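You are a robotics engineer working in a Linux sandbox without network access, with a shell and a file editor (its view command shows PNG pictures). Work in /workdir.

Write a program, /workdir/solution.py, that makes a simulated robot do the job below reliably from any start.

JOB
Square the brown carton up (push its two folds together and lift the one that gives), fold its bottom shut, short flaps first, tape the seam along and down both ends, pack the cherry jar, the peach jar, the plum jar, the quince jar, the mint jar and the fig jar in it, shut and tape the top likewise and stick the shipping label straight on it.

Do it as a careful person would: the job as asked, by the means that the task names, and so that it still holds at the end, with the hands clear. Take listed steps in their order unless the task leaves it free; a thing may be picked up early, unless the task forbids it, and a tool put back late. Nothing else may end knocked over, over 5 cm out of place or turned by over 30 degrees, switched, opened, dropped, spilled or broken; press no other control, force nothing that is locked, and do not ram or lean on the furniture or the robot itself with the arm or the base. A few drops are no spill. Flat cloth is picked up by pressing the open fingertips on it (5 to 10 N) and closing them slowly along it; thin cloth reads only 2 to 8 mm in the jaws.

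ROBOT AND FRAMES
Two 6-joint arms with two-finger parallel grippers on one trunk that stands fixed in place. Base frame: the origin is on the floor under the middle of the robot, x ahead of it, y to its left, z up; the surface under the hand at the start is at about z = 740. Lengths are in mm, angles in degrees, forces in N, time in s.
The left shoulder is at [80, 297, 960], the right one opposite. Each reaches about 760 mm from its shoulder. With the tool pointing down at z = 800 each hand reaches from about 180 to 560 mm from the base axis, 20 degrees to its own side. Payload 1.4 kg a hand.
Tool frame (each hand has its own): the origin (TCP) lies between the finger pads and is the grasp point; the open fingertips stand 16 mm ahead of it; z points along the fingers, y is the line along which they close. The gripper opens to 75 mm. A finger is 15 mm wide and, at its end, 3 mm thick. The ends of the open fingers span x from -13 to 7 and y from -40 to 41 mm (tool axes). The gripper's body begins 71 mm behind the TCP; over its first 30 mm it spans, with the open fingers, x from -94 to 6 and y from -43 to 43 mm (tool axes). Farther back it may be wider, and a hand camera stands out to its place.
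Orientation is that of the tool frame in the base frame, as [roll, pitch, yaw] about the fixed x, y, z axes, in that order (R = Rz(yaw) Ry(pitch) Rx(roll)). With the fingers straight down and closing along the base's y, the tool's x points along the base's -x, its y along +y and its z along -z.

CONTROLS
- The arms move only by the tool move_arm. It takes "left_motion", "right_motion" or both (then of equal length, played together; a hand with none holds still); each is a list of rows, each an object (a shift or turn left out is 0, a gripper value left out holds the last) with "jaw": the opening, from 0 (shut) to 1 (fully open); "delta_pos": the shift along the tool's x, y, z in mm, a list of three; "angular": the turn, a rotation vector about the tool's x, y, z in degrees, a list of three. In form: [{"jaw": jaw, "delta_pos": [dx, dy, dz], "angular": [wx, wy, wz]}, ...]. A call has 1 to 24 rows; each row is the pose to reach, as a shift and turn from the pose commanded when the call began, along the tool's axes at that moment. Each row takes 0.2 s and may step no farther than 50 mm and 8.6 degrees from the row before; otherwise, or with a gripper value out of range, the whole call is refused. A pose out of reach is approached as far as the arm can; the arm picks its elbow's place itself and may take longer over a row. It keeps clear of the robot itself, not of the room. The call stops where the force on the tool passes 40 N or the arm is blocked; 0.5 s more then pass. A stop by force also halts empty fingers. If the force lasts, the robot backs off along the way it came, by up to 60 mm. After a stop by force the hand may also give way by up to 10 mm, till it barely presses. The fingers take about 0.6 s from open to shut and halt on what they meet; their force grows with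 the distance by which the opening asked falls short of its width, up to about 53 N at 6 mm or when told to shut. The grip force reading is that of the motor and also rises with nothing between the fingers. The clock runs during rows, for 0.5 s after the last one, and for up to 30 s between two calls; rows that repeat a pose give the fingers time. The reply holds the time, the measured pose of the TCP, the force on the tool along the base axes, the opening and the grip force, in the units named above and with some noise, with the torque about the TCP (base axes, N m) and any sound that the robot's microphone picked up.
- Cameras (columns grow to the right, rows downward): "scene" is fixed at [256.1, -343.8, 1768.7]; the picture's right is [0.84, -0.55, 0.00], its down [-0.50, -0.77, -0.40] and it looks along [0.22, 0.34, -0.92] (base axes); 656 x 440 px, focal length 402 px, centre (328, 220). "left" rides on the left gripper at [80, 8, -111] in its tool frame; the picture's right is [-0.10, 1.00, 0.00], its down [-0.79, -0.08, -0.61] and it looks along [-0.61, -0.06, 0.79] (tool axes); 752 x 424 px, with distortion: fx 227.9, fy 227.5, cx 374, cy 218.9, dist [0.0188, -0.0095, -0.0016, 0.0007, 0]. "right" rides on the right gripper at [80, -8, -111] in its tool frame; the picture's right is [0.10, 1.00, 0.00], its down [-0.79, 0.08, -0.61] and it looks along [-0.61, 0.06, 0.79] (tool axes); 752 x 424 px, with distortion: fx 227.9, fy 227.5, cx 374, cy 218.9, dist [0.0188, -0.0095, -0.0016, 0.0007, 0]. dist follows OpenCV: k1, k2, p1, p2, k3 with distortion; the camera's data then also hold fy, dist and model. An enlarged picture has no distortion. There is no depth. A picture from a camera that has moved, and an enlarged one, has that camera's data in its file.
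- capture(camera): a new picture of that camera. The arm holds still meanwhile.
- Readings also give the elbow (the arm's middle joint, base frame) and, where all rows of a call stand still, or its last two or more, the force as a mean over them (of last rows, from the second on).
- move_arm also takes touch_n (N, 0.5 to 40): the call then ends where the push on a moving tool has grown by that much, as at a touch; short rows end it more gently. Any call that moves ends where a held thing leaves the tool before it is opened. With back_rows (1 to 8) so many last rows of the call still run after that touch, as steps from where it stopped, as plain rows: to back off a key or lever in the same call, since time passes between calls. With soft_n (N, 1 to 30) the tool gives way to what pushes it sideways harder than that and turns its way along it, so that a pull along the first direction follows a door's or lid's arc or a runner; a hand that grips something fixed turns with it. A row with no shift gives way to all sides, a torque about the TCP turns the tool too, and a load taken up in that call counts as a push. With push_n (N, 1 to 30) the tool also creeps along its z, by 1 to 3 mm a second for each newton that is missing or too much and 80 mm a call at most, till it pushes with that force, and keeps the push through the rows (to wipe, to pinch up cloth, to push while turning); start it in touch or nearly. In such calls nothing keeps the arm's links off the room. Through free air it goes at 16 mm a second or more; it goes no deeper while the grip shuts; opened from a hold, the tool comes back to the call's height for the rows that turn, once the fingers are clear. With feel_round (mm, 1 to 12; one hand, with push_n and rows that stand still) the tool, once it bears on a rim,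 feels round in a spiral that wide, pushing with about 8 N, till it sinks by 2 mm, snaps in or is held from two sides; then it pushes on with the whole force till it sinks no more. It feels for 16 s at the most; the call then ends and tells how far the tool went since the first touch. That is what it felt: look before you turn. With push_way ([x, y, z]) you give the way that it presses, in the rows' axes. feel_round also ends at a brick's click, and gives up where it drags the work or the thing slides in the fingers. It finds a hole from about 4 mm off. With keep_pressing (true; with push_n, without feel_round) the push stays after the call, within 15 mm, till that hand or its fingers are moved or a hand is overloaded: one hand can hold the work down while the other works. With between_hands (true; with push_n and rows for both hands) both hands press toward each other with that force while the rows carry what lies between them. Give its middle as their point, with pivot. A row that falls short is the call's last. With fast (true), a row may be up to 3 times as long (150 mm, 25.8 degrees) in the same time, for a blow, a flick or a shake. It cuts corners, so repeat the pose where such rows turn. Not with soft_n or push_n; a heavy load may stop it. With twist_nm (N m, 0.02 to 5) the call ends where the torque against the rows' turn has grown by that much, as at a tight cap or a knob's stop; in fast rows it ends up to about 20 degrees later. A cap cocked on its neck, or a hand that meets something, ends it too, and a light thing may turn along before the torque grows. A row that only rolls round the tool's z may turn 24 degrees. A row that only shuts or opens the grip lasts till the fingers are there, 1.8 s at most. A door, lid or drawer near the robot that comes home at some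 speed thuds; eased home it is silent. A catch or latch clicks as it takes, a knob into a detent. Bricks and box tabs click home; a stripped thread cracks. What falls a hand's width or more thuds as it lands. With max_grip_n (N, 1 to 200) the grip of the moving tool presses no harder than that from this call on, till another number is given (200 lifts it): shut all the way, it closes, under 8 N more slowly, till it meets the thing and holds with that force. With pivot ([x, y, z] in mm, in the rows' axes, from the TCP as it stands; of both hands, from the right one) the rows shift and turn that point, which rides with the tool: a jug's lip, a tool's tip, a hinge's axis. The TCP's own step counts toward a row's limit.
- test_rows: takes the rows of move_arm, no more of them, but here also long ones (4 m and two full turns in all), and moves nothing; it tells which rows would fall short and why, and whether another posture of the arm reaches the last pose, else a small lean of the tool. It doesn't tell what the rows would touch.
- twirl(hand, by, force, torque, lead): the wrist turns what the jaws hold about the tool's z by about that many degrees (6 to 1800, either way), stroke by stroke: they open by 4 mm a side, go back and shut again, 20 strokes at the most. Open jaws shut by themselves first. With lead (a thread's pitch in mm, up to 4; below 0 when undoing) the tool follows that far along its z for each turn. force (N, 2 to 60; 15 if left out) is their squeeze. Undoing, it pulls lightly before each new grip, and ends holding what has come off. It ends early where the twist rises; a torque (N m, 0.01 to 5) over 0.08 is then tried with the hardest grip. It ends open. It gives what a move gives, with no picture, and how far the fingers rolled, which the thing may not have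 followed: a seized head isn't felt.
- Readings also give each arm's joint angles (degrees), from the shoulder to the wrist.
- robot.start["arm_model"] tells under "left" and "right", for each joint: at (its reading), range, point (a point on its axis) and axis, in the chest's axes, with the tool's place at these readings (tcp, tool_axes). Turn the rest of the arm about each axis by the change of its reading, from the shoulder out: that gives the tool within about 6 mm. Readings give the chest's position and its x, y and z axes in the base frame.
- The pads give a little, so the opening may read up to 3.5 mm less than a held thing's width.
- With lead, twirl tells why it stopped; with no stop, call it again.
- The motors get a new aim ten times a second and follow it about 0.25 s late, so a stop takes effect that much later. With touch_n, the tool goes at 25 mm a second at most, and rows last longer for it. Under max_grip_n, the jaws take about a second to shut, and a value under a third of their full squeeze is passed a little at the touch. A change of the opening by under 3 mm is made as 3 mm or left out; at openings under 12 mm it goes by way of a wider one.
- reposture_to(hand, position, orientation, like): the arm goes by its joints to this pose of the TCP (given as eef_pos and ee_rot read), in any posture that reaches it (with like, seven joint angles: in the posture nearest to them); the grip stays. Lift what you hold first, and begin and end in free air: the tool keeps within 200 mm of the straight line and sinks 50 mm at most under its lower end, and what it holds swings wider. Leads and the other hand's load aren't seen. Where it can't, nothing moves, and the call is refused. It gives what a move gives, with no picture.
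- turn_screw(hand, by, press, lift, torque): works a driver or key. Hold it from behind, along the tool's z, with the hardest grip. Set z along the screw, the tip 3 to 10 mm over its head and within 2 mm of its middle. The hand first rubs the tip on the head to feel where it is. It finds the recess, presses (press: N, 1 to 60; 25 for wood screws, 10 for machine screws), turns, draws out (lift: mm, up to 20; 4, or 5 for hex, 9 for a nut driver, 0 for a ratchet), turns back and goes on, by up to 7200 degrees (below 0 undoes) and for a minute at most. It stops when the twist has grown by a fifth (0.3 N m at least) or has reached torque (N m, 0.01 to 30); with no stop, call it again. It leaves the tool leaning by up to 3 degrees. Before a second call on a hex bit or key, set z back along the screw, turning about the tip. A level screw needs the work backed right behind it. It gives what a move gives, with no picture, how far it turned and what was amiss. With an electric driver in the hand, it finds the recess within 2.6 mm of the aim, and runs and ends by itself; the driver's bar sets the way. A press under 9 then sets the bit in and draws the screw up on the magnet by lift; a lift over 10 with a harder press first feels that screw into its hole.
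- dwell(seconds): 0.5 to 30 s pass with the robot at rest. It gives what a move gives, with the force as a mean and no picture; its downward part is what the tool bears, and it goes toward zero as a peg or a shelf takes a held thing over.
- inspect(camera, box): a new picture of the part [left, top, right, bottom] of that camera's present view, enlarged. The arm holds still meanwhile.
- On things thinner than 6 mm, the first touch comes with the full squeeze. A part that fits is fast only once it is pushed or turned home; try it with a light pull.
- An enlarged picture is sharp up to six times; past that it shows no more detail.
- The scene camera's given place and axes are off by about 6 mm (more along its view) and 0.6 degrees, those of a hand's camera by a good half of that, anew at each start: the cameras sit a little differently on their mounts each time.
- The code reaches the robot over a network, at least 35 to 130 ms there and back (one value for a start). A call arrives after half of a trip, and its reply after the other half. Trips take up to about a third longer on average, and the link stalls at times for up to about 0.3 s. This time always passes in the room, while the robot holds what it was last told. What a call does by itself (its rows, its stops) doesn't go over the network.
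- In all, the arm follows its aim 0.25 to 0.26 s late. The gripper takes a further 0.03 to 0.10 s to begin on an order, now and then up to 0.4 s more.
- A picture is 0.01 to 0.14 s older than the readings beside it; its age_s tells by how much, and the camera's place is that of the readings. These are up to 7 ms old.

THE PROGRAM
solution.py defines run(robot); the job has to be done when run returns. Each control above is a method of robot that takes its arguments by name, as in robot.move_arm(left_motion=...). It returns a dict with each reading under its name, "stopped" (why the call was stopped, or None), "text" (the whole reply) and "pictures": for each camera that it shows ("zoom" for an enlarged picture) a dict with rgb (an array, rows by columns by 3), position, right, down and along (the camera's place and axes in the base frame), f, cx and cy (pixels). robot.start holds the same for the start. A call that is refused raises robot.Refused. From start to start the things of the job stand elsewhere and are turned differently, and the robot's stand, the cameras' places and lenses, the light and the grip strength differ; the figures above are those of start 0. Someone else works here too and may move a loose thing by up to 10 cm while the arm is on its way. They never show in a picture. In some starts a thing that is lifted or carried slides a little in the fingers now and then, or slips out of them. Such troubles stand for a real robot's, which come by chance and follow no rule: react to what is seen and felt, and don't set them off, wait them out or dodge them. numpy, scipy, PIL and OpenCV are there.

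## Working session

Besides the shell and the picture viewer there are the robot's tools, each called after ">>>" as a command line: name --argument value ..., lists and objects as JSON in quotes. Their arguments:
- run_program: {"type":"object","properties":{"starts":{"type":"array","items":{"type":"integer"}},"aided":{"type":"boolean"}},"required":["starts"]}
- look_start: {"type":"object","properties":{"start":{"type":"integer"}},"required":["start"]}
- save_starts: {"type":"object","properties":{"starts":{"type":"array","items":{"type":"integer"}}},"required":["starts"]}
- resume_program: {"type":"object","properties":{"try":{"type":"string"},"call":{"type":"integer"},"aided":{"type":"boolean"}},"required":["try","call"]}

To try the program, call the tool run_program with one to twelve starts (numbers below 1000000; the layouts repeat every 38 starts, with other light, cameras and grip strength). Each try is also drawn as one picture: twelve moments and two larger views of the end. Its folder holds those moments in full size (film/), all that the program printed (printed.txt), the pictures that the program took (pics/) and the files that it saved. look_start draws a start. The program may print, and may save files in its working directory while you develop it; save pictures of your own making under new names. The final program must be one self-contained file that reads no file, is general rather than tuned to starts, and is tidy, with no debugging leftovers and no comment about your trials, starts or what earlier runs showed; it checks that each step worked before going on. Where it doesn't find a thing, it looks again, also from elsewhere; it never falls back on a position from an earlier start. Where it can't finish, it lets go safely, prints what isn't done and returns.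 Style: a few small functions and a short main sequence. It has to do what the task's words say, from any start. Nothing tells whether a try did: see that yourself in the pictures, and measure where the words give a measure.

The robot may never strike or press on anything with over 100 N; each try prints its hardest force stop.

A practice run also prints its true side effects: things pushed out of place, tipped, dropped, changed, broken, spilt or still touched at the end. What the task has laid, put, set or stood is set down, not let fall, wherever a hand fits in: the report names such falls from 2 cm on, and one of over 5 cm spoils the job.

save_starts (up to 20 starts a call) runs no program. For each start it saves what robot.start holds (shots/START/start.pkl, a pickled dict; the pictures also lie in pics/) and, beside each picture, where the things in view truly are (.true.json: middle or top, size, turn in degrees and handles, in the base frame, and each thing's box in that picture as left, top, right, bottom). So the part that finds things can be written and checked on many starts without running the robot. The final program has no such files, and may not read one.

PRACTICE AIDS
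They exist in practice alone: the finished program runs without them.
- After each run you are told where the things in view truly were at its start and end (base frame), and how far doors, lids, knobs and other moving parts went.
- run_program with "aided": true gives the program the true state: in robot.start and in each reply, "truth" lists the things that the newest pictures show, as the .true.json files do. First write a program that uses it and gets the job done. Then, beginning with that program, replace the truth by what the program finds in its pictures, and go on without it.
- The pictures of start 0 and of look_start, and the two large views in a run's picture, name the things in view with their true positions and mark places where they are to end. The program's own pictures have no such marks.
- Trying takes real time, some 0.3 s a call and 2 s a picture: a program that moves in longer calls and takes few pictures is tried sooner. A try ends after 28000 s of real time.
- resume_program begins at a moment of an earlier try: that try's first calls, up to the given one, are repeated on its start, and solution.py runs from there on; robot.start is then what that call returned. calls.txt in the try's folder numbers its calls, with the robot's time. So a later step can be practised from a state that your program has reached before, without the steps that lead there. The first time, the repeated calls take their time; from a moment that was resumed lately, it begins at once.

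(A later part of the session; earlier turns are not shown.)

```bash
cd /workdir/src; cat plan.py; cat square.py
```

```text
# ---------------------------------------------------------------- keeping clear

def hand_points(width):
    """Points on the skin of a hand with its jaws this wide open, in tool axes: 24 on the fingers, then the rest."""
    finger = np.vstack([np.linspace(FINGER[k], FINGER[k + 4], 3) for k in (1, 3, 5, 7)]) + (0, width / 2, 0)
    return np.vstack([finger, finger * (1, -1, 1), grid((-94, -60, -27, 7), (-44, 0, 44), (-68, -90)), grid((-75, -13), (-32, 32), (-125, -160, -195)), CAMERA])


def limb(side, T, width, load=np.zeros((0, 3))):
    """Hand, load, forearm and the motor that stands out from the wrist as balls: their centres and radii."""
    hand, q = at(T, np.vstack([hand_points(width), load])), joints(side, T)
    (s, c), (up, back) = sincos(-SIGN[side] * q[..., :1]), sincos(q[..., 1:4].sum(-1, keepdims=True))
    motor = at(T, [WRIST]) + 62 * np.stack([-back * c, -back * s, up], -1)
    return np.concatenate([hand, forearm(side, q), motor], -2), np.r_[np.zeros(hand.shape[-2]), 70, [42] * 5, 32]


def apart(one, other):
    """The gap between two limbs."""
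    return (norm(one[0][..., None, :] - other[0][..., None, :, :], axis=-1) - one[1][:, None] - other[1]).min((-1, -2))


def merit(ease, enough):
    """Ease counts for nothing past enough, and much where it is scant."""
    return np.minimum(ease, enough) + 8 * np.minimum(ease - 4, 0)


def frames(spots, z=TABLE):
    """The poses of these rows of x, y and yaw."""
    return moves_about(np.zeros(3), spots * (1, 1, 0) + z * Z, spots * Z)


def mirrored(side, target, azimuth, dip, spin, distance):
    """A gaze that is given for the left hand, for either hand."""
    k = SIGN[side]
    return gaze(vec(*target) * (1, k, 1), k * azimuth, dip, k * spin, distance)


REST = {side: mirrored(side, (440, 20, 790), -55, 40, 15, 520) for side in SIDES}
OTHER = {LEFT: RIGHT, RIGHT: LEFT}


class Cell(Rig):
    """The robot in its room."""

    def __init__(self, robot):
        super().__init__(robot)
        self.room = Room()

    def view(self, side):
        return View(self.arm[side], self.arm[OTHER[side]], self.call('capture', camera=side)['pictures'][side])

    def load(self, side, thing, grip):
        """Notes that the hand holds the thing, with the tool at grip in the thing's frame. What is held far from its weight may droop."""
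        arm = self.arm[side]
        arm.thing, arm.grip, arm.load = thing, grip, at(inv(grip), thing.outline())
        arm.weight, arm.centre = thing.weight, at(inv(grip), thing.centre)
        if arm.centre[0] < -60:
            arm.load = np.vstack([arm.load, arm.load @ rot(Y, 22).T])
        self.room.lifted.append(thing)

    def release(self, side, place, opening):
        """Lets go of what the hand holds, which now stands at this x, y and yaw."""
        arm = self.arm[side]
        arm.thing.state = vec(*place)
        self.room.lifted.remove(arm.thing)
        arm.unload()
        self.grip(side, opening)

    def ease(self, side, poses, but=(), width=0):
        """About how many degrees or double millimetres the arm has to spare at each pose, before its limits, the table, a thing or a pose that it failed to reach."""
        (centres, radii), marks = limb(side, poses, width), [0 * Z, WRIST, LENS]
        barred = [norm(at(poses, marks) - at(T, marks), axis=-1).max(-1) / 3 - 12 for T in self.arm[side].barred]
        return np.min([margin(side, poses), self.room.clearance(centres, but, radii) / 2, (centres[..., 24:, 2].min(-1) - TABLE + 6) / 2, *barred], 0)

    def easiest(self, side, options, but=(), width=0, costs=0, enough=15):
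        """The index and ease of the best of these options, each of which is some poses that are all needed."""
        eases = self.ease(side, np.array(options), but, width).min(1)
        best = (merit(eases, enough) - costs).argmax()
        return best, eases[best]

    def freedom(self, side, poses, width):
        """How far the arm and its load keep from the table, the things and the other arm at each pose."""
        other = self.arm[OTHER[side]]
        centres, radii = own = limb(side, poses, width, self.arm[side].load)
        gaps = self.room.clearance(centres, (), radii), centres[..., 2].min(-1) - TABLE, apart(own, limb(other.side, other.goal, other.jaw, other.load)) - 25
        return np.min(gaps, 0)

    def travel(self, side, T, jaw=None):
        """Takes the hand to T through free air."""
        A, width = self.goal(side), max(self.arm[side].jaw, jaw or 0)
        if norm(gap(A, T)) < 0.1 and jaw in (None, self.arm[side].jaw):
            return
        if margin(side, T) < -6:
            raise Trouble(f'the {side} hand cannot reach its work')
        exits, entries = [[[]] + [[B] for B in (raised(E, 40), raised(E, 90), raised(E, 160), E @ pose((0, 0, -70)), sweep(side, E, REST[side], 2)[0])
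                                  if margin(side, B) > 3] for E in (A, T)]

        def rated(stops):
            path = np.array([P for a, b in zip([A] + stops, stops + [T]) for P in sweep(side, a, b)])
            room = np.minimum(self.freedom(side, path, width), 6 * margin(side, path) + 10)
            return (np.maximum(28 - room, 0) ** 2).sum() / 20 + len(path), room, path

        ways = [rated([])]
        if ways[0][1].min() < 28:
            ways += [rated(first + middle + last) for first in exits for last in entries for middle in ([], [REST[side]])]
        _, room, path = min(ways, key=lambda way: way[0])
        if room.min() < min(0, room[0], room[-1]) - 3:
            raise Trouble(f'the {side} hand has no free way')
        self.go(side, *path, jaw=jaw, push=(0, 0, 0), step=45)
        if norm(self.arm[side].force()) > 14:
            self.settle(side)
            self.go(side, T)

    def rest(self, *sides):
        for side in sides or SIDES:
            self.travel(side, REST[side], jaw=None if self.arm[side].thing else 0)

    def look(self, side, target, distance=330, skew=0, slope=70):
        """A view of the target, as near to this skew from the arm's own direction and to this slope as the arm can."""
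        azimuth = bearing(target - SHOULDER[side]) + skew
        ways = grid((-30, 0, 30), (70, 60, 50, 40), (-40, 0, 40), (0, 80))
        options = [[gaze(target, azimuth + aside, dip, spin, distance + more)] for aside, dip, spin, more in ways]
        self.travel(side, options[self.easiest(side, options, costs=np.abs(ways - (0, slope, 0, 0)) @ (0.02, 0.2, 0.02, 0.05))[0]][0])
        return self.view(side)

    def look_round(self, side, spot, distance):
        """Views of a spot on the table from three sides."""
        return [self.look(side, vec(*spot[:2], TABLE + 30), distance, skew, 50) for skew in (-50, 0, 50)]

    def best_place(self, spots, z, needs, body, but, feet, costs=0, width=0, enough=18):
        """Of these places for a thing, the one at which the hands' needs (side, pose in the thing's frame) and its body fit best, and how well."""
        places, pairs, needs = frames(spots, z), [T for side, T in needs if side == BOTH], [need for need in needs if need[0] != BOTH]
        scores = np.min([margin(side, places @ T) for side, T in needs] + [self.room.vacant(at(places, feet)).min(1) / 2], 0)
        costs = costs + 0 * scores
        rank = merit(scores, enough) - costs
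        best = (-np.inf, None, None)
        for part in np.array_split(np.argsort(-rank), len(rank) // 200 + 1):
            if rank[part[0]] <= best[0]:
                break
            F = places[part]
            eases = np.min([scores[part], self.room.clearance(at(F, body), but) / 2, *[self.ease(side, F @ T, but, width) for side, T in needs],
                            *[(apart(limb(LEFT, F @ A, 0), limb(RIGHT, F @ B, 0)) - 35) / 2 for A, B in pairs]], 0)
            merits = merit(eases, enough) - costs[part]
            best = max(best, (merits.max(), spots[part[merits.argmax()]], eases[merits.argmax()]), key=lambda entry: entry[0])
        return best[1:]


# ---------------------------------------------------------------- squaring the carton
# The flat carton's level frame has x along the tube and y toward the fold that lies on the table.

HOOK_Y, HOOK_JAW, HOOK_BEND, FLAP_SET = -80, 56, 42, 20


def flap_axes(bend):
    """The tool along the near long flap of the upper wall, when that is bent out this far."""
    return rot(Y, bend) @ rot(Z, 22) @ frame(X, -Y)


def on_flap(rise, bend=HOOK_BEND, radius=32):
    """The fingertips on that flap, this far from its crease, when the short walls have risen by this angle."""
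    s, c = sincos(rise)
    return held(vec(-46, HOOK_Y + 150 * (1 - c), 150 * s - 0.9) - radius * rot(Y, bend) @ X, flap_axes(bend))


def lifting(rise):
    """The same with the hand nearly level, so that the upper wall is kept level by the fingers' faces and not by their friction."""
    return on_flap(rise, np.interp(rise, (2, 17, 60, 100), (HOOK_BEND, FLAP_SET, FLAP_SET, HOOK_BEND)))


def lower_tip(jaw=HOOK_JAW):
    return vec(7, jaw / 2 + 3, 16)


def under_flap(x, height, jaw=HOOK_JAW):
    """The lower fingertip before that flap, with its lowest edge at this height above the table."""
    return held((x, HOOK_Y, height - 6.1), flap_axes(HOOK_BEND), lower_tip(jaw))


def lying(F, rise):
    """The carton's axes and state when it lies in the frame F with its short walls risen by this angle."""
    return Carton.LYING, vec(*at(F, 75 * (1 - sincos(rise)[1]) * Y)[:2], bearing(F[:3, 0]), 180 - rise, *[0] * 6, -FLAP_SET, 0)


def fold_stop(off=0, height=0):
    return touching((-65, 194 + off, height - 6.1), rot(X, -32) @ DOWN)


HOLD_DOWN = touching((26, 4, 6), rot(X, -30) @ rot(Y, -6) @ DOWN)


def skim(cell, F):
    """Feels for the table with the lower fingertip, and glides that just above it to under the flap. Returns the frame as felt."""
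    arm, rise = cell.arm[RIGHT], 0
    arm.spot = lower_tip()
    cell.go(RIGHT, F @ under_flap(-150, 14), step=12)
    F = raised(F, cell.touch_down(RIGHT, F @ under_flap(-150, 0), range(10, -14, -2)))
    cell.go(RIGHT, F @ under_flap(-154, 8), F @ under_flap(-148, 6), step=3)
    for x in (-141, -134, -128, -122, -116):
        cell.go(RIGHT, F @ under_flap(x, 4.5 + rise), step=3)
        rise += 0.5 * (arm.behind()[2] - rise) + 2 * (arm.force()[2] < -5)
    return F


def hook_flap(cell):
    """Holds the flat carton down with the left hand, while the right one gets under the upper flap's overhang, lifts it and pinches it."""
    hooks = under_flap(-145, 0), under_flap(-145, 40), on_flap(2)
    F = bring(cell, [(LEFT, HOLD_DOWN), *[(RIGHT, T) for T in hooks], *[(BOTH, (HOLD_DOWN, T)) for T in hooks]], enough=4)
    cell.travel(LEFT, raised(F @ HOLD_DOWN, 30), jaw=0)
    cell.travel(RIGHT, F @ under_flap(-140, 40), jaw=HOOK_JAW)
    confirm(cell)
    cell.press({LEFT: F @ HOLD_DOWN}, {LEFT: -22 * Z - 3 * F[:3, 0]})
    G = skim(cell, F)
    cell.room.carton.else_forms = [lying(F, 2)]
    for bend, radius, jaw in zip((4, 9, 16, 24, 32, 40, 47, 47, 47), (68, 68, 68, 68, 67, 64, 58, 48, 38), (56, 56, 56, 56, 49, 42, 35, 28, 22)):
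        spring, R, cell.arm[RIGHT].spot = min(bend / 2.5, 6), rot(Y, bend), lower_tip(jaw)
        x, _, height = vec(-48, 0, 6.5) - radius * R @ X
        cell.go(RIGHT, G @ under_flap(x, height, jaw), jaw=jaw, push=G[:3, :3] @ R @ (2 + spring, 0, spring), step=3)
    cell.arm[RIGHT].unload()
    cell.go(RIGHT, G @ on_flap(2), jaw=0, push=0 * Z, step=3, hold=3)
    cell.lift(40, LEFT)
    return G


def catch_flap(cell, rise):
    """Pinches that flap again when the tube already lies partly open."""
    F = placed(*cell.room.carton.state[:3], TABLE + 6.1) @ pose(75 * (sincos(rise)[1] - 1) * Y)
    cell.travel(RIGHT, F @ pose(-80 * rot(Y, FLAP_SET) @ X) @ lifting(rise), jaw=36)
    cell.go(RIGHT, F @ lifting(rise), step=10)
    cell.grip(RIGHT, 0)
    return F


def check_flap_held(cell):
    if cell.arm[RIGHT].width < 1:
        raise Trouble('the flap is not in the fingers')


def open_tube(cell, F, first):
    """Pushes the folds together and lifts the one that gives, from its first rise on past square, so that the walls spring back to it."""
    carton = cell.room.carton
    needs = [(RIGHT, lifting(rise)) for rise in (2, 17, 30, 45, 90, 120, 140)] + [(LEFT, fold_stop()), (LEFT, fold_stop(25, 40))]
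    body = np.vstack([skin((-121, -185, -6), (121, 185, 6)), skin((-121, 180, 40), (121, 320, 150))])
    place, _ = carton_place(cell, needs, body, F[2, 3], skin((-110, -165, -6), (110, 165, -6)))
    path = frames(np.linspace((*F[:2, 3], bearing(F[:3, 0])), place, 5), F[2, 3])
    F, shifted = path[-1], path[-1] @ pose(6 * Y)

    def lift(rises, left, down, **options):
        cell.go(RIGHT, *[shifted @ lifting(max(rise, first)) for rise in rises], push=left * F[:3, 1] - down * Z, **options)
        check_flap_held(cell)

    check_flap_held(cell)
    cell.travel(LEFT, REST[LEFT])
    carton.else_forms = [lying(F, rise) for rise in (2, 15, 30, 45, 60, 75, 90)]
    cell.go(RIGHT, *path @ lifting(first), step=15, hold=2)
    carton.state[:3] = lying(F, first)[1][:3]
    stop = placed(*place, TABLE + 6.1) @ fold_stop(2)
    cell.travel(LEFT, raised(stop @ pose(10 * Y), 30))
    cell.go(LEFT, raised(stop, cell.touch_down(LEFT, stop, range(10, -14, -3))), push=-8 * Z, hold=2)
    lift([2], 6, 0, step=3)
    lift(range(5, 31, 3), 6, 0)
    lift((35, 40, 45, 50), 5, 0.5)
    if cell.arm[RIGHT].behind() @ F[:3, 1] > 16:
        lift(range(45, 1, -4), 0, 0)
        raise Trouble('the walls do not give')
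    lift(range(55, 106, 5), 3, 2)
    lift([110], 1, 6, step=5)
    cell.go(LEFT, F @ fold_stop(30, 10), F @ touching((-65, 300, 110), rot(Y, -15) @ DOWN), push=0 * Z)
    cell.go(LEFT, *sweep(LEFT, cell.goal(LEFT), held(SHOULDER[LEFT], rot(Z, 30), SHOULDER[LEFT]) @ REST[LEFT]), step=45)
    lift(range(115, 141, 5), 0, 7)
    cell.call('dwell', seconds=8)
    lift(range(135, 89, -5), 0, 0)
    return shifted


def stand_up(cell, F):
    """Lifts the open tube by its flap, and stands it on its far end with that flap toward the right hand."""
    carton, points = cell.room.carton, corners((-121.3, -113.5, -78.5), (121.3, 113.5, 78.5))
    grip = pose((0, -75, -72.4)) @ on_flap(90, FLAP_SET, 38)
    upright = pose((0, 0, 0), rot(Z, -90) @ rot(Y, 90)) @ grip
    carton.state, carton.axes = vec(*F[:2, 3], -45, 90, -FLAP_SET, *[0] * 7), np.eye(3)
    needs = [(side, raised(T, height)) for side, T in ((RIGHT, upright), (LEFT, pinch(2, 25))) for height in (0, 70)]
    carton.state[:3], _ = carton_place(cell, needs, shell(carton), level(carton)[2, 3], footing(carton))
    T = level(carton) @ upright
    way = sweep(RIGHT, raised(cell.goal(RIGHT), 80), raised(T, 20))
    cell.go(RIGHT, *[raised(resting(P @ inv(grip), points), 20) @ grip for P in [cell.goal(RIGHT)] + way], step=18)
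    cell.touch_down(RIGHT, T, range(10, -16, -4))
    cell.grip(RIGHT, 30)
    cell.go(RIGHT, T @ pose((0, 0, -40)), raised(T @ pose((0, 0, -40)), 35))


def square_up(cell):
    carton = cell.room.carton
    if carton.axes[2, 2] < 0.5:
        rise = min(180 - carton.state[3], 90)
        stand_up(cell, open_tube(cell, catch_flap(cell, rise) if rise > 8 else hook_flap(cell), rise))
        see_carton(cell)
    if carton.axes[2, 2] < 0.5 or abs(carton.state[3] - 90) > 12:
        raise Trouble('the carton does not stand square')
```

```bash
cd /workdir/src; cat dry.py; cat shift.py; cat main.py
```

```text
"""dry.py [seed] [starts]: plans the whole job without the simulator"""
import sys,traceback,collections
from o import *
import o
from multiprocessing import Pool
def one(a):
    run,seed=a; rng=np.random.default_rng(seed); c=state(run,1); r=c.room; r.kept=[]; r.carton.else_forms=[]
    for j in r.jars: j.__dict__.setdefault('moves',0)
    low=collections.defaultdict(lambda:99); notes=[]; n=[0]
    def move(self,paths,step=30,jaw=None,push=None,hold=0,**k):
        for s,w in (jaw or {}).items(): self.arm[s].jaw=w; self.arm[s].width=max(w,3)
        for s,p in paths.items():
            p=[p] if isinstance(p,np.ndarray) else list(p); m=margin(s,np.array(p)).min(); who=[f.name for f in traceback.extract_stack() if f.filename=='sol' and f.name not in('go','press','lift','grip','both','roll','travel','touch_down')][-1]
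            low[who+s[0]]=min(low[who+s[0]],m); self.arm[s].goal=p[-1]; self.arm[s].push=np.zeros(3)
    Rig.move=move; Rig.call=lambda *a,**k:None; Arm.true=lambda s:s.goal; Arm.force=lambda s:np.zeros(3); Cell.view=lambda *a:None
    Rig.touch_down=lambda self,s,T,h:(self.go(s,T),0)[1]
    def grip(self,s,w,**k):
        self.arm[s].jaw=w; f=sys._getframe(1).f_locals; return f['thing'].width if 'thing' in f else 3
    Rig.grip=grip
    def see(cell):
        cell.rest(); ca=r.carton; ca.else_forms=[]
        if n[0]: ca.state=ca.state+np.r_[rng.normal(size=3)*(6,6,2),np.zeros(9)]; n[0]=0
    o.see_carton=see; o.confirm=o.locate=o.check_flap_held=lambda *a:None; o.check_gun=lambda c:True; o.refind=lambda *a:1; o.check_flaps=lambda c,*a:see(c)
    if not hasattr(o,'_r'): o._r=o.roll; o._p=o.plan_shift
    o.roll=lambda *a,**k:(o._r(*a,**k),True)[1]
    def ps(*a,**k):
        x=o._p(*a,**k); n[0]=1; notes.append(f'{step.__name__[:1]}{STEPS.index(step)}{x[0].__name__[0] if x[0] else 0}{x[3]:.0f}'[1:]); return x
    o.plan_shift=ps; t=time.time()
    for step in STEPS[1:]:
        try:
            step(c)
            if step.__name__=='square_up': r.carton.state[4]=-12
        except Trouble as e: notes.append(f'FAIL {step.__name__}: {e} '+'<'.join(f.name for f in traceback.extract_tb(sys.exc_info()[2])[:0:-1])); break
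    pickle.dump({k:v for k,v in c.__dict__.items()},open(f'/tmp/dry{run[9:]}.pkl','wb'))
    return f"{run[9:]:>3} {time.time()-t:.0f}s "+' '.join(notes)+' | '+' '.join(f'{k}:{v:.0f}' for k,v in low.items() if v<2)
if __name__=='__main__':
    runs={}
    for f in sorted(glob.glob('/workdir/runs/0[6-9]*/mark1.pkl')+glob.glob('/workdir/runs/[1-9]*/mark1.pkl')):
        run=f.split('/')[3]; runs[int(run[9:])%38]=run
    seed=int(sys.argv[1]); pick=[int(a) for a in sys.argv[2:]] or sorted(runs)
    with Pool(2) as p:
        for line in p.imap(one,[(runs[s],seed+s) for s in pick]): print(line,flush=True)


# ---------------------------------------------------------------- moving the carton

OUT = np.array([-Y, X, Y, -X])
HUG_SPOT = vec(5, 0, 16)
HUG_AXES = {side: frame(-0.72 * k * Y - 0.69 * Z, -X) @ rot(Y, -7) for side, k in SIGN.items()}
HUG_OUT = {side: k * HUG_AXES[side][1] for side, k in SIGN.items()}


def level(carton):
    """The level frame at the carton's middle that all work on it is given in."""
    return placed(*carton.state[:3], carton.pose()[2, 3])


def shell(carton):
    """Points on the carton in its level frame, and on the ground that it needs to turn on."""
    points = skin(*carton.bounds()) @ carton.axes.T
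    return np.vstack([points, disc(0, 0, points[:, 2].min(), min(norm(points[:, :2], axis=1).max(), 135))])


def drags():
    """Holds with a fingertip of each hand pressed on the flat carton."""
    return [{side: pose((0, 0, 0), rot(Z, a)) @ touching((0, k * min(108 / (abs(sincos(a)[0]) + 0.01), 130), 5 - k), rot(X, -22 * k) @ rot(Y, -lean) @ DOWN)
             for side, k in SIGN.items()} for a in (-80, -60, -40, -20, 0, 20, 40) for lean in (5, 22)]


def pinch(k, lean):
    return pose(76.7 * OUT[k] + 88 * Z, rot(Y, -lean) @ DOWN)


def pinches(carton):
    """Holds on one of the long flaps that stand up."""
    return [{side: pinch(k, lean)} for k in (0, 2) if abs(carton.state[4 + k]) < 25 for side in SIDES for lean in (10, 25, 38, -15, -35)]


def hugs(yaw, middle, swings):
    """Holds between both hands' fingertips on the long walls or, at a yaw of 90, the short ones; the wrists stand back by each pair of swings."""
    return [{side: pose((0, 0, 0), rot(Z, yaw)) @ held(middle + k * (115.5 if yaw else 80.5) * Y, rot(Y, swing) @ HUG_AXES[side], HUG_SPOT)
             for (side, k), swing in zip(SIGN.items(), pair)} for pair in swings]


def drag(cell, hold, path):
    for side, T in hold.items():
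        cell.travel(side, raised(path[0] @ T, 30), jaw=0)
    confirm(cell)
    cell.press({side: path[0] @ T for side, T in hold.items()}, dict.fromkeys(hold, -7 * Z))
    cell.move({side: path[0] @ T for side, T in hold.items()}, push={side: 4 * unit((path[-1] @ T - path[0] @ T)[:3, 3] + 1e-6) - 7 * Z for side, T in hold.items()})
    cell.move({side: [F @ T for F in path] for side, T in hold.items()}, step=12, hold=2)
    cell.lift(40, *hold)


def carry(cell, hold, path):
    (side, T), = hold.items()
    cell.travel(side, raised(path[0] @ T, 70), jaw=64)
    confirm(cell)
    cell.go(side, path[0] @ T, step=15)
    cell.grip(side, 0)
    cell.go(side, *[raised(F @ T, 3) for F in path], path[-1] @ T, step=15)
    for _ in range(3):
        cell.go(side, push=cell.arm[side].push + 0.3 * cell.arm[side].behind() * (1, 1, 0), hold=1)
    cell.go(side, push=0 * Z, hold=1)
    cell.grip(side, 30)
    cell.go(side, raised(cell.goal(side), 70))


def hug(cell, hold, path):
    def both(places, off=0, force=0, **options):
        cell.move({side: [F @ T @ pose(off * HUG_OUT[side]) for F in places] for side, T in hold.items()},
                  push={side: -force * (places[-1] @ T)[:3, :3] @ HUG_OUT[side] for side, T in hold.items()}, **options)

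    for side, T in hold.items():
        cell.travel(side, path[0] @ T @ pose(35 * HUG_OUT[side]), jaw=0)
        cell.arm[side].spot = HUG_SPOT
    confirm(cell)
    both(path[:1], 3, step=10)
    both(path[:1] * 4, force=15)
    both(path, force=15, step=15)
    both(path[-1:] * 4)
    both(path[-1:], 35, step=10)
    for arm in cell.arm.values():
        arm.unload()


def carton_place(cell, needs, body, z, feet, spots=None):
    """The best place near the carton's present one for these needs, or the best of these spots, and its ease."""
    carton = cell.room.carton
    if spots is None:
        spots = grid(np.arange(270, 600, 15), np.arange(-200, 201, 20), np.arange(-112.5, 38, 7.5) + 60 * carton.axes[2, 1].round())
        spots = carton_place(cell, needs, body, z, feet, spots)[0] + spread((10, 20, 5), (5, 10, 2.5))
    costs = norm(spots[:, :2] - carton.state[:2], axis=1) / 80 + np.abs(spots[:, 2] - carton.state[2]) / 30
    return cell.best_place(spots, z, needs, body, [carton], feet, costs)


def footing(carton):
    return 0.75 * skin(*carton.bounds()) @ carton.axes.T


def ways_to_move(carton):
    """The movers and holds that suit the carton as it is. An open tube would fold up in a hug."""
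    if carton.state[3] > 172:
        return [(drag, hold) for hold in drags()]
    shut, swings = max(carton.state[[4, 6]].min(), carton.state[8]) > 40, grid(*[(-50, -35, -20, -5, 15)] * 2)
    middles = [(0, vec(0, 0, -60))] if carton.axes[2, 2] < 0.5 else [(0, 0 * X), (0, -35 * X), (0, 35 * X), (0, -70 * X), (90, 0 * X)]
    return [(carry, hold) for hold in pinches(carton)] + [(hug, hold) for yaw, middle in middles for hold in hugs(yaw, middle, swings) if shut]


def plan_shift(cell, ways, needs, body, then=()):
    """The way that takes the carton to the best place for the needs and for these further moves: mover, hold, place and ease."""
    carton, F, plans = cell.room.carton, level(cell.room.carton), []
    for mover, hold in ways:
        near = [(side, P) for side, T in hold.items() for P in (T, T @ pose(35 * HUG_OUT[side]) if mover is hug else raised(T, 70))]
        first = min(cell.ease(side, F @ T, [carton]) for side, T in near)
        if first > 0:
            held_needs = near + [(side, move @ T) for side, T in hold.items() for move in then]
            place, ease = carton_place(cell, needs + held_needs, body, F[2, 3], footing(carton))
            plans.append((mover, hold, place, min(ease, 3 * first + 2)))
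            if plans[-1][3] > 14:
                break
    return max(plans + [(None, None, None, -np.inf)], key=lambda plan: plan[3] + (plan[0] is carry))


def path_to(carton, place):
    return list(frames(np.linspace(carton.state[:3], place, 9), level(carton)[2, 3]))


def bring(cell, needs, body=np.zeros((0, 3)), enough=7, least=-5):
    """Moves the carton until the hands' needs, and these points of what they carry, fit where it stands. Returns its level frame."""
    carton, miss = cell.room.carton, 0
    for tries_left in range(4, -1, -1):
        ease = carton_place(cell, needs, np.vstack([body, 0 * Z]), level(carton)[2, 3], footing(carton), carton.state[None, :3])[1]
        if ease > enough or not tries_left:
            break
        mover, hold, place, better = plan_shift(cell, ways_to_move(carton), needs, np.vstack([body, shell(carton)]))
        if better < ease + 2 or better < 2 < ease:
            break
        aim = place + miss
        mover(cell, hold, path_to(carton, aim))
        carton.state[:3] = aim
        see_carton(cell)
        miss = 0.7 * np.clip(aim - carton.state[:3], (-20, -20, -6), (20, 20, 6))
    if ease < least:
        raise Trouble('there is no room to work on the carton')
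    return level(carton)


def resting(F, points):
    """The pose F, raised or lowered until the lowest of these points in it is on the table."""
    return raised(F, TABLE - at(F, points)[:, 2].min())


def tumble(carton, axle):
    """The poses, in the carton's level frame, through which it swings a quarter turn about this rising axle, hangs, and is set down."""
    points = corners(*carton.bounds()) @ carton.axes.T
    poses = [raised(resting(held(axle, rot(Y, angle), axle), points), -level(carton)[2, 3]) for angle in range(0, 91, 5)]
    heights = np.array([at(P, axle)[2] for P in poses])
    swing = [raised(P, lift) for P, lift in zip(poses, np.maximum.accumulate(heights) - heights + np.linspace(8, 14, len(poses)))]
    return swing + swing[-1:] * 8 + [raised(poses[-1], 20), raised(poses[-1], 8), raised(poses[-1], -3)]


def tip_over(cell):
    """Turns the carton a quarter turn away from the robot. It is held behind its centre of mass, so that its weight swings it the same way."""
    carton = cell.room.carton
    lying = carton.axes[2, 2] < 0.5
    axle = vec(-30, 0, 0) if lying else vec(-28, 0, -12)
    holds, moves = hugs(0, axle, ((-62, -40), (-55, -48), (-45, -58), (-35, -35))), tumble(carton, axle)
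    bring(cell, [(side, T @ pose(off * HUG_OUT[side])) for side, T in holds[1].items() for off in (0, 35)], enough=2 if lying else 7)
    body = np.vstack([at(move, shell(carton)) for move in moves[::6] + moves[-1:]])
    _, hold, place, ease = plan_shift(cell, [(hug, hold) for hold in holds], [], body, [moves[10], moves[18], moves[-1]])
    if ease < 0:
        raise Trouble('there is no room to turn the carton over')
    path = path_to(carton, place)
    end, form = (*(path[-1] @ moves[-1])[:2, 3], place[2]), carton.state[3:]
    carton.else_forms = [(np.eye(3), np.r_[end, form]), (rot(Y, 90), np.r_[end, form]), (np.eye(3), np.r_[end, 180 - form[0], form[[5, 8, 7, 6, 1, 4, 3, 2]]])]
    hug(cell, hold, [path[0], *[raised(F, 8) for F in path], *[path[-1] @ move for move in moves]])
    carton.axes, carton.state = carton.else_forms.pop(1 + lying)
    see_carton(cell)


def turn_over(cell):
    for _ in range(4):
        if cell.room.carton.state[8] < 45:
            tip_over(cell)
    if cell.room.carton.state[8] < 45:
        raise Trouble('the carton does not turn over')


# ---------------------------------------------------------------- the job

STEPS = [survey, clear_jars, park_gun, square_up, fold_bottom_shorts, fold_bottom_longs, tape_seam, turn_over,
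         pack_jars, fold_top_shorts, fold_top_longs, tape_seam, stick_label, return_gun]


def back_off(cell, side):
    """Lets a hand's push go, and takes the hand out of the work; it draws back farther from card that it pinches."""
    arm = cell.arm[side]
    for _ in range(3):
        pinching = 1 < arm.width < 8
        ways = [raised(arm.true() @ pose((0, 0, -back)), up) for back, up in (((55, 0), (45, 25), (35, 60)) if pinching else ((10, 60), (40, 30), (50, 0), (0, 0)))]
        with suppress(Trouble):
            cell.go(side, arm.true(), push=0 * Z, jaw=None if arm.thing or arm.width < 1 else arm.width + 20, hold=2)
            cell.go(side, max(ways, key=lambda T: min(margin(side, T), 2)), step=15)
        if not pinching or cell.grip(side, 0) < 1:
            return


def let_go(cell):
    """Gets both hands clear and empty, and finds what they have missed or lost."""
    for side, arm in cell.arm.items():
        if arm.thing and abs(arm.width - arm.thing.width) > 8:
            arm.missed, T = arm.thing, arm.true() @ inv(arm.grip)
            cell.release(side, (*T[:2, 3], bearing(T[:3, 0])), 40)
        back_off(cell, side)
    for side in (RIGHT, LEFT):
        with suppress(Trouble):
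            if not cell.arm[side].thing and not cell.arm[side].missed:
                cell.rest(side)
    for side, arm in cell.arm.items():
        if arm.missed:
            (seek_jar if isinstance(arm.missed, Jar) else locate)(cell, side, arm.missed)
        elif isinstance(arm.thing, Jar):
            follow_jars(cell, side)
            store_jar(cell, side)
        elif arm.thing:
            put(cell, side, arm.thing.state)
        arm.missed = None
        arm.unload()


def attempt(cell, step, tries=10):
    """Does a step; after a trouble it clears up and tries again. Returns whether the step was done."""
    for arm in cell.arm.values():
        arm.barred.clear()
    for k in range(tries):
        try:
            if k:
                let_go(cell)
            if k and cell.room.gun_home:
                see_carton(cell)
            step(cell)
            return True
        except (Trouble, cell.robot.Refused) as trouble:
            print(f'{step.__name__}: {trouble}')
    return False


def run(robot):
    cell = Cell(robot)
    for k, step in enumerate(STEPS):
        if not attempt(cell, step):
            attempt(cell, let_go, 2)
            print('not done:', ', '.join(left.__name__ for left in STEPS[k:]))
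            return
```

```bash
cd /workdir/src; cat geo.py arms.py
```

```text
"""Erects, packs, tapes and labels a carton. Millimetres, degrees and newtons; poses are 4 x 4 matrices in the base frame."""
import re
from contextlib import suppress

import cv2
import numpy as np
from numpy.linalg import inv, norm
from scipy.linalg import block_diag
from scipy.ndimage import gaussian_filter1d
from scipy.optimize import linear_sum_assignment
from scipy.spatial.transform import Rotation

TABLE = 740.0
LEFT, RIGHT = SIDES = ('left', 'right')
BOTH = 'both'
SIGN = {LEFT: 1, RIGHT: -1}
SHOULDER = {side: np.array([60, 300 * k, 960]) for side, k in SIGN.items()}
X, Y, Z = np.eye(3)
DOWN = np.diag([-1.0, 1.0, -1.0])


class Trouble(Exception):
    """A step did not go as meant."""


# ---------------------------------------------------------------- geometry

def vec(*v):
    return np.array(v, float)


def unit(v):
    return np.asarray(v, float) / norm(v, axis=-1, keepdims=True)


def sincos(deg):
    return np.sin(np.radians(deg)), np.cos(np.radians(deg))


def bearing(v):
    return np.degrees(np.arctan2(v[1], v[0]))


def wrapped(deg, period=360):
    return (deg + period / 2) % period - period / 2


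def turn(w):
    return cv2.Rodrigues(np.radians(np.asarray(w, float)))[0]


def rot(axis, deg):
    return turn(unit(axis) * deg)


def rotvec(R):
    return np.degrees(Rotation.from_matrix(R).as_rotvec())


def frame(z, x):
    """Axes with the third along z and the first as near to x as can be."""
    z = unit(z)
    x = unit(x - np.dot(x, z) * z)
    return np.column_stack([x, np.cross(z, x), z])


def pose(p, R=np.eye(3)):
    T = np.eye(4)
    T[:3, :3], T[:3, 3] = R, p
    return T


def placed(x, y, yaw, z=TABLE):
    return pose((x, y, z), rot(Z, yaw))


def held(p, R, spot=(0, 0, 16)):
    """The pose with axes R that brings this spot of the tool (by default its tip) to p."""
    return pose(p - R @ vec(*spot), R)


def touching(p, R):
    """The pose with axes R in which the shut fingertips just touch a level face at p."""
    return raised(held(p, R), 3 * abs(R[2, 1]) + max(-7 * R[2, 0], 11 * R[2, 0]))


def at(T, p):
    return np.asarray(p, float) @ np.swapaxes(T[..., :3, :3], -1, -2) + (T[:3, 3] if T.ndim == 2 else T[..., None, :3, 3])


def raised(T, height):
    return pose(T[:3, 3] + height * Z, T[:3, :3])


def nudged(T, twist):
    return pose(T[:3, 3] + twist[:3], turn(twist[3:]) @ T[:3, :3])


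def gap(A, B):
    """The shift and turn that take pose A to pose B."""
    return np.r_[B[:3, 3] - A[:3, 3], rotvec(B[:3, :3] @ A[:3, :3].T)]


def between(A, B, share):
    return nudged(A, share * gap(A, B))


def grid(*axes):
    return np.stack(np.meshgrid(*axes, indexing='ij'), -1).reshape(-1, len(axes)).astype(float)


# ---------------------------------------------------------------- the arms' build

LIMITS = np.array([[-148, 148], [-88, 118], [2, 175], [-88, 88], [2, 178], [-118, 118]], float)
WRIST, LENS = vec(-44, 0, -166.3), vec(80, 0, -111)
STIFFNESS = vec(5.3, 4.6, 4.6, 0.29, 0.27, 0.18)
FRICTION = vec(0.06, 0.25, 0.15, 0.9, 0.85, 1.0)
BACKLASH = vec(0.16, 0.08, 0.05, 0.45, 0.43, 0.53)
# An arm's hidden faults: joint zeros, sag under gravity, mounting, link lengths, camera mount.
FAULT_MEAN = vec(0, 0, -.4, 0, .2, 0, .04, .07, .6, .35, *[0] * 5, -.5, -.8, 0, 0, 0, 1, 0, 0, 0)
FAULT_SPREAD = vec(.8, .8, 1, 2.2, 1.4, 2.8, .05, .12, .35, .3, 5, 4, 3, .3, .3, 1.6, 1.6, 1.5, 3.4, 2.6, 3.6, .35, .3, .3)


def chain(side, q):
    """Joint places, joint axes and the tool's pose at the six joint angles q."""
    s = SIGN[side]
    places = [vec(x, 300 * s, z) for x, z in ((60, 919), (80, 960), (80, 1224), (325, 1284), (325, 1210), (325, 1175))]
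    T, P, A = np.eye(4), [], []
    for p, a, deg in zip(places, (-s * Z, Y, Y, Y, s * X, s * Z), q - vec(0, 0, 90, 90, 90, 0)):
        P.append(at(T, p))
        A.append(T[:3, :3] @ a)
        T = T @ held(p, turn(a * deg), p)
    return np.array(P), np.array(A), T @ pose((281, 300 * s, 1043.7), DOWN)


def joints(side, T):
    """The joint angles that put the tool at T (one pose or many); the elbow's passes its end where T is too far."""
    s, R, upper, fore = SIGN[side], T[..., :3, :3], 264, np.hypot(245, 60)
    w = T[..., :3, 3] + R @ WRIST - SHOULDER[side]
    swing = np.arctan2(w[..., 1], w[..., 0])
    c, n = np.cos(swing), np.sin(swing)
    z, x, w = [(c * v[..., 0] + n * v[..., 1], c * v[..., 1] - n * v[..., 0], v[..., 2]) for v in (R[..., 2], R[..., 0], w)]
    pitch, lean = np.arctan2(-z[0], -z[2]), np.arcsin(np.clip(z[1], -1, 1))
    c, n = np.cos(pitch), np.sin(pitch)
    out, up = w[0] + 74 * n - 20, w[2] + 74 * c
    stretch = (out ** 2 + up ** 2 - upper ** 2 - fore ** 2) / (2 * upper * fore)
    bend = np.arccos(np.clip(stretch, -1, 0.997))
    shoulder = np.arctan2(out, up) - np.arctan2(fore * np.sin(bend), upper + fore * np.cos(bend))
    elbow = bend + np.arctan2(60, 245)
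    roll = np.arctan2(-np.sin(lean) * (n * x[0] + c * x[2]) - np.cos(lean) * x[1], n * x[2] - c * x[0])
    wrist = wrapped(pitch - shoulder - elbow + np.pi, 2 * np.pi)
    return np.degrees(np.stack([-s * swing, shoulder, elbow - np.maximum(stretch - 0.997, 0), wrist, np.pi / 2 + s * lean, s * roll], -1))


def forearm(side, q):
    """Points along the middle of the forearm, from the elbow to the wrist."""
    q = q[..., None]
    (s, c), upper, fore = sincos(-SIGN[side] * q[..., 0, :]), sincos(q[..., 1, :]), sincos(q[..., 1, :] + q[..., 2, :] - 13.8)
    out, up = [264 * a + b * np.linspace(0, 252, 6) for a, b in zip(upper, fore)]
    return np.stack([60 + c * (20 + out), 300 * SIGN[side] + s * (20 + out), 960 + up], -1)


def margin(side, T):
    """About how many degrees the arm has to spare at T, before a joint's end, full stretch, the trunk's plate and mast, or its own upper arm."""
    q = joints(side, T)
    ends = np.minimum(q - LIMITS[:, 0], LIMITS[:, 1] - q).min(-1)
    stretch = 516 * (1 - sincos((q[..., 2] - 13.8) / 2)[1]) + 3 * np.minimum(q[..., 2] - 18.2, 0)
    parts, fore = at(T, [(-21, 0, -75), WRIST, LENS + (5, 0, -16)]), forearm(side, q)
    x, y, z = np.moveaxis(np.concatenate([parts, fore[..., -1:, :]], -2), -1, 0)
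    trunk = np.minimum(np.max([x - (228, 187, 187, 182), np.abs(y) - 470, z - (922, 975, 960, 970)], 0), np.hypot(x + 30, y) - 90).min(-1)
    upper = SHOULDER[side] + (fore[..., :1, :] - SHOULDER[side]) * np.linspace(0, 0.6, 4)[:, None]
    return np.min([ends, (stretch - 3) / 2.2, trunk / 3, (norm(upper - parts[..., 2:, :], axis=-1).min(-1) - 93) / 3], 0)


def faults(side, q):
    """How each fault shifts and turns the tool (6 x 24); the first six are the joints' own turns."""
    P, A, T = chain(side, q)

    def spin(axis, centre):
        return np.r_[np.radians(np.cross(axis, T[:3, 3] - centre)), axis]

    def slide(axis):
        return np.r_[axis, 0, 0, 0]

    masses = [(1.45, (P[1] + P[2]) / 2), (1.0, (P[2] + P[3]) / 2), (0.45, 0.3 * P[3] + 0.7 * P[4]), (0.4, P[5]), (0.7, at(T, (-35, 0, -90)))]
    turns = [spin(a, c) for a, c in zip(A, P)]
    sags = [turns[j] * sum(A[j] @ np.cross(c - P[j], -0.00981 * m * Z) for m, c in masses[j - 1:]) for j in (1, 2, 3, 4)]
    mounting = [slide(a) for a in (X, Y, Z)] + [spin(a, P[0]) for a in (X, Y)]
    lengths = [slide(unit(P[j + 1] - P[j])) for j in (1, 2, 3)]
    camera = [slide(a) for a in T[:3, :3].T] + [spin(a, at(T, LENS)) for a in T[:3, :3].T]
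    return np.array(turns + sags + mounting + lengths + camera).T


def gaze(target, azimuth, dip, spin=0, distance=380):
    """The tool's pose from which its camera sees the target clear of the fingers, looking along azimuth and down by dip."""
    R = rot(Z, azimuth) @ rot(Y, dip - 90) @ DOWN @ rot(Z, spin)
    return held(target - distance * R[:, 2], R @ rot(Y, 15), LENS)


# ---------------------------------------------------------------- moving the arms

class Arm:
    """One arm: what it was last told, what it bears, and how its true pose differs from its readings."""

    def __init__(self, side, reply):
        self.side, self.fault, self.jaw, self.fingers = side, FAULT_MEAN, 75.0, pose((0, 1.8 * SIGN[side], -1))
        self.missed, self.barred = None, []
        self.unload()
        self.read(reply)
        self.told = self.reading
        self.relax()

    def unload(self):
        self.thing, self.grip, self.load = None, None, np.zeros((0, 3))
        self.spot, self.weight, self.centre = vec(0, 0, 12), 0.0, np.zeros(3)

    def read(self, reply):
        s = self.side
        self.reading = pose(reply[s + '_eef_pos'], Rotation.from_euler('xyz', reply[s + '_ee_rot'], degrees=True).as_matrix())
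        self.angles, self.width = np.delete(reply[s + '_joint angles'], 2), reply[s + '_grip_width']

    def relax(self):
        self.goal, self.q, self.drift, self.push = self.true(), self.angles, np.zeros(6), np.zeros(3)

    def learn(self, fault):
        self.goal = nudged(self.goal, faults(self.side, self.angles)[:, :18] @ (fault - self.fault)[:18])
        self.fault = fault

    def lag(self):
        return joints(self.side, self.told) - self.angles

    def slack(self):
        return -BACKLASH * np.clip(self.lag() / FRICTION, -1, 1)

    def true(self):
        F = faults(self.side, self.angles)
        return nudged(self.reading, F[:, :18] @ self.fault[:18] + F[:, :6] @ self.slack()) @ self.fingers

    def behind(self):
        """How far the working spot of the tool falls short of its goal."""
        return at(self.goal, self.spot) - at(self.true(), self.spot)

    def give(self, q, spot):
        """Degrees that each joint gives way for a newton at this spot of the tool."""
        P, A, T = chain(self.side, q)
        return np.cross(A, at(T, spot) - P) / 1000 / STIFFNESS[:, None]

    def sag(self, q):
        return self.weight * self.give(q, self.centre)[:, 2]

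    def force(self):
        """The force with which the working spot pushes, from how far the joints give way."""
        doubt = FRICTION + 0.25
        return np.linalg.lstsq(self.give(self.angles, self.spot) / doubt[:, None], (self.lag() - self.sag(self.angles)) / doubt, rcond=None)[0]

    def order(self, T, push):
        """The pose to command so that the tool, coming along its path and pushing, truly gets to T."""
        q = self.q
        for _ in range(2):
            q = joints(self.side, nudged(T @ inv(self.fingers), -faults(self.side, q)[:, :18] @ self.fault[:18]))
        self.drift, self.q = np.clip(self.drift + (q - self.q) / 0.3, -1, 1), q
        q = q + 0.9 * self.drift * (FRICTION + BACKLASH) + self.give(q, self.spot) @ push + self.sag(q)
        return chain(self.side, np.clip(q, np.maximum(LIMITS[:, 0] + 0.5, (-180, -180, 18.2, -180, 0, -180)), LIMITS[:, 1] - 0.5))[2]


class Rig:
    """Both arms, driven by true poses."""

    def __init__(self, robot):
        self.robot, self.heard = robot, ''
        self.arm = {s: Arm(s, robot.start) for s in SIDES}

    def call(self, name, **args):
        reply = getattr(self.robot, name)(**args)
        self.heard += reply['text'].partition('heard:')[2].partition('\n')[0]
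        if 'left_eef_pos' in reply:
            for arm in self.arm.values():
                arm.read(reply)
        return reply

    def goal(self, side):
        return self.arm[side].goal

    def settle(self, side):
        """Makes the commanded pose known again: it is where the hand is."""
        T = self.arm[side].told = self.arm[side].reading
        with suppress(self.robot.Refused):
            self.call('reposture_to', hand=side, position=T[:3, 3].tolist(), orientation=Rotation.from_matrix(T[:3, :3]).as_euler('xyz', degrees=True).tolist())

    def rows(self, paths, pushes, step):
        """Cuts the hands' paths into rows; each holds the hands' goals and the poses to command for them."""
        legs = max(map(len, paths.values()))
        paths = {s: [self.goal(s)] + path + path[-1:] * (legs - len(path)) for s, path in paths.items()}

        def pieces(starts, ends, shift, swing):
            gaps = np.array([gap(starts[s], ends[s]) for s in paths])
            count = int(max(norm(gaps[:, :3], axis=1).max() / shift, norm(gaps[:, 3:], axis=1).max() / swing) - 1e-6) + 1
            return [(k / count, {s: between(starts[s], ends[s], k / count) for s in paths}) for k in range(1, count + 1)]

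        last, rows = {s: self.arm[s].told for s in paths}, []
        ramps = {s: np.array([self.arm[s].push @ path[0][:3, :3], pushes[s] @ path[-1][:3, :3]]) for s, path in paths.items()}
        for leg in range(legs):
            for share, goals in pieces({s: p[leg] for s, p in paths.items()}, {s: p[leg + 1] for s, p in paths.items()}, step, np.clip(step / 5, 4, 7.5)):
                share = (leg + share) / legs
                orders = {s: self.arm[s].order(goals[s], goals[s][:3, :3] @ ((1 - share, share) @ ramps[s])) for s in paths}
                rows += [(goals, part) for _, part in pieces(last, orders, 49, 8.4)]
                last = orders
        return rows

    def move(self, paths, step=30.0, jaw=None, push=None, hold=0, **options):
        """Plays the hands' paths together, step mm a row, ending with these jaw openings and pushes."""
        paths = {s: [path] if isinstance(path, np.ndarray) else list(path) for s, path in paths.items()}
        pushes = {s: np.asarray((push or {}).get(s, self.arm[s].push), float) for s in paths}
        for s, width in (jaw or {}).items():
            self.arm[s].jaw = float(np.clip(width, 0, 75))
        rows = self.rows(paths, pushes, step)
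        rows += rows[-1:] * hold
        for first in range(0, len(rows), 24):
            part = rows[first:first + 24]
            motion = {s + '_motion': [{'jaw': self.arm[s].jaw / 75, 'delta_pos': D[:3, 3].tolist(), 'angular': rotvec(D[:3, :3]).tolist()}
                                      for D in (inv(self.arm[s].told) @ orders[s] for _, orders in part)] for s in paths}
            reply = self.call('move_arm', **motion, **options)
            for s in paths:
                self.arm[s].goal, self.arm[s].told, self.arm[s].push = part[-1][0][s], part[-1][1][s], pushes[s]
            self.check(reply, list(paths))

    def check(self, reply, moved):
        """A stop by force or by a slip is a trouble, and so is a pose that a hand has stayed well short of."""
        blocked = 'blocked' in (reply['stopped'] or '')
        short = [s for s in moved if blocked or f'{s} hand out of reach' in reply['text']]
        misses = [float(mm) + 1.5 * float(deg) for mm, deg in re.findall(r'short by ([\d.]+) mm and ([\d.]+)', reply['text'])]
        misses += [norm(self.arm[s].behind()) for s in short if blocked]
        trouble = not blocked and reply['stopped'] or max(misses, default=0) > 15 and 'a pose was not reached'
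        for s in SIDES if trouble else moved if short else ():
            self.settle(s)
        if trouble:
            for arm in self.arm.values():
                arm.barred += [arm.goal] * (arm.side in short)
                arm.relax()
            raise Trouble(trouble)

    def go(self, side, *path, jaw=None, push=None, **options):
        self.move({side: path or [self.goal(side)]}, jaw=None if jaw is None else {side: jaw}, push=None if push is None else {side: push}, **options)

    def press(self, paths, pushes, step=6):
        """Brings the tools into touch, and only then builds up their pushes."""
        self.move(paths, step)
        self.move({s: [self.goal(s)] * 3 for s in pushes}, push=pushes)

    def touch_down(self, side, T, heights):
        """Lowers the tool through these heights over T until something bears it. Returns how far above T that is."""
        for height in heights:
            self.go(side, raised(T, height), step=3)
            if self.arm[side].behind()[2] < -3.5 or self.arm[side].force()[2] < -9:
                break
        return height - self.arm[side].behind()[2]

    def lift(self, height, *sides):
        """Takes the tools' pushes off, and only then lifts them."""
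        self.move({s: [self.goal(s)] * 2 for s in sides}, push=dict.fromkeys(sides, 0 * Z))
        self.move({s: raised(self.goal(s), height) for s in sides}, step=15)

    def grip(self, side, width, **options):
        self.go(side, jaw=width, hold=3, **options)
        return self.arm[side].width


def sweep(side, A, B, count=None):
    """A way from A to B on which the joints turn evenly."""
    a, b = joints(side, A), joints(side, B)
    count = count or int(max(np.abs(b - a).max() / 6, norm(gap(A, B)[:3]) / 35, norm(gap(A, B)[3:]) / 6.5)) + 1
    return [chain(side, a + (b - a) * k / count)[2] for k in range(1, count)] + [B]
```

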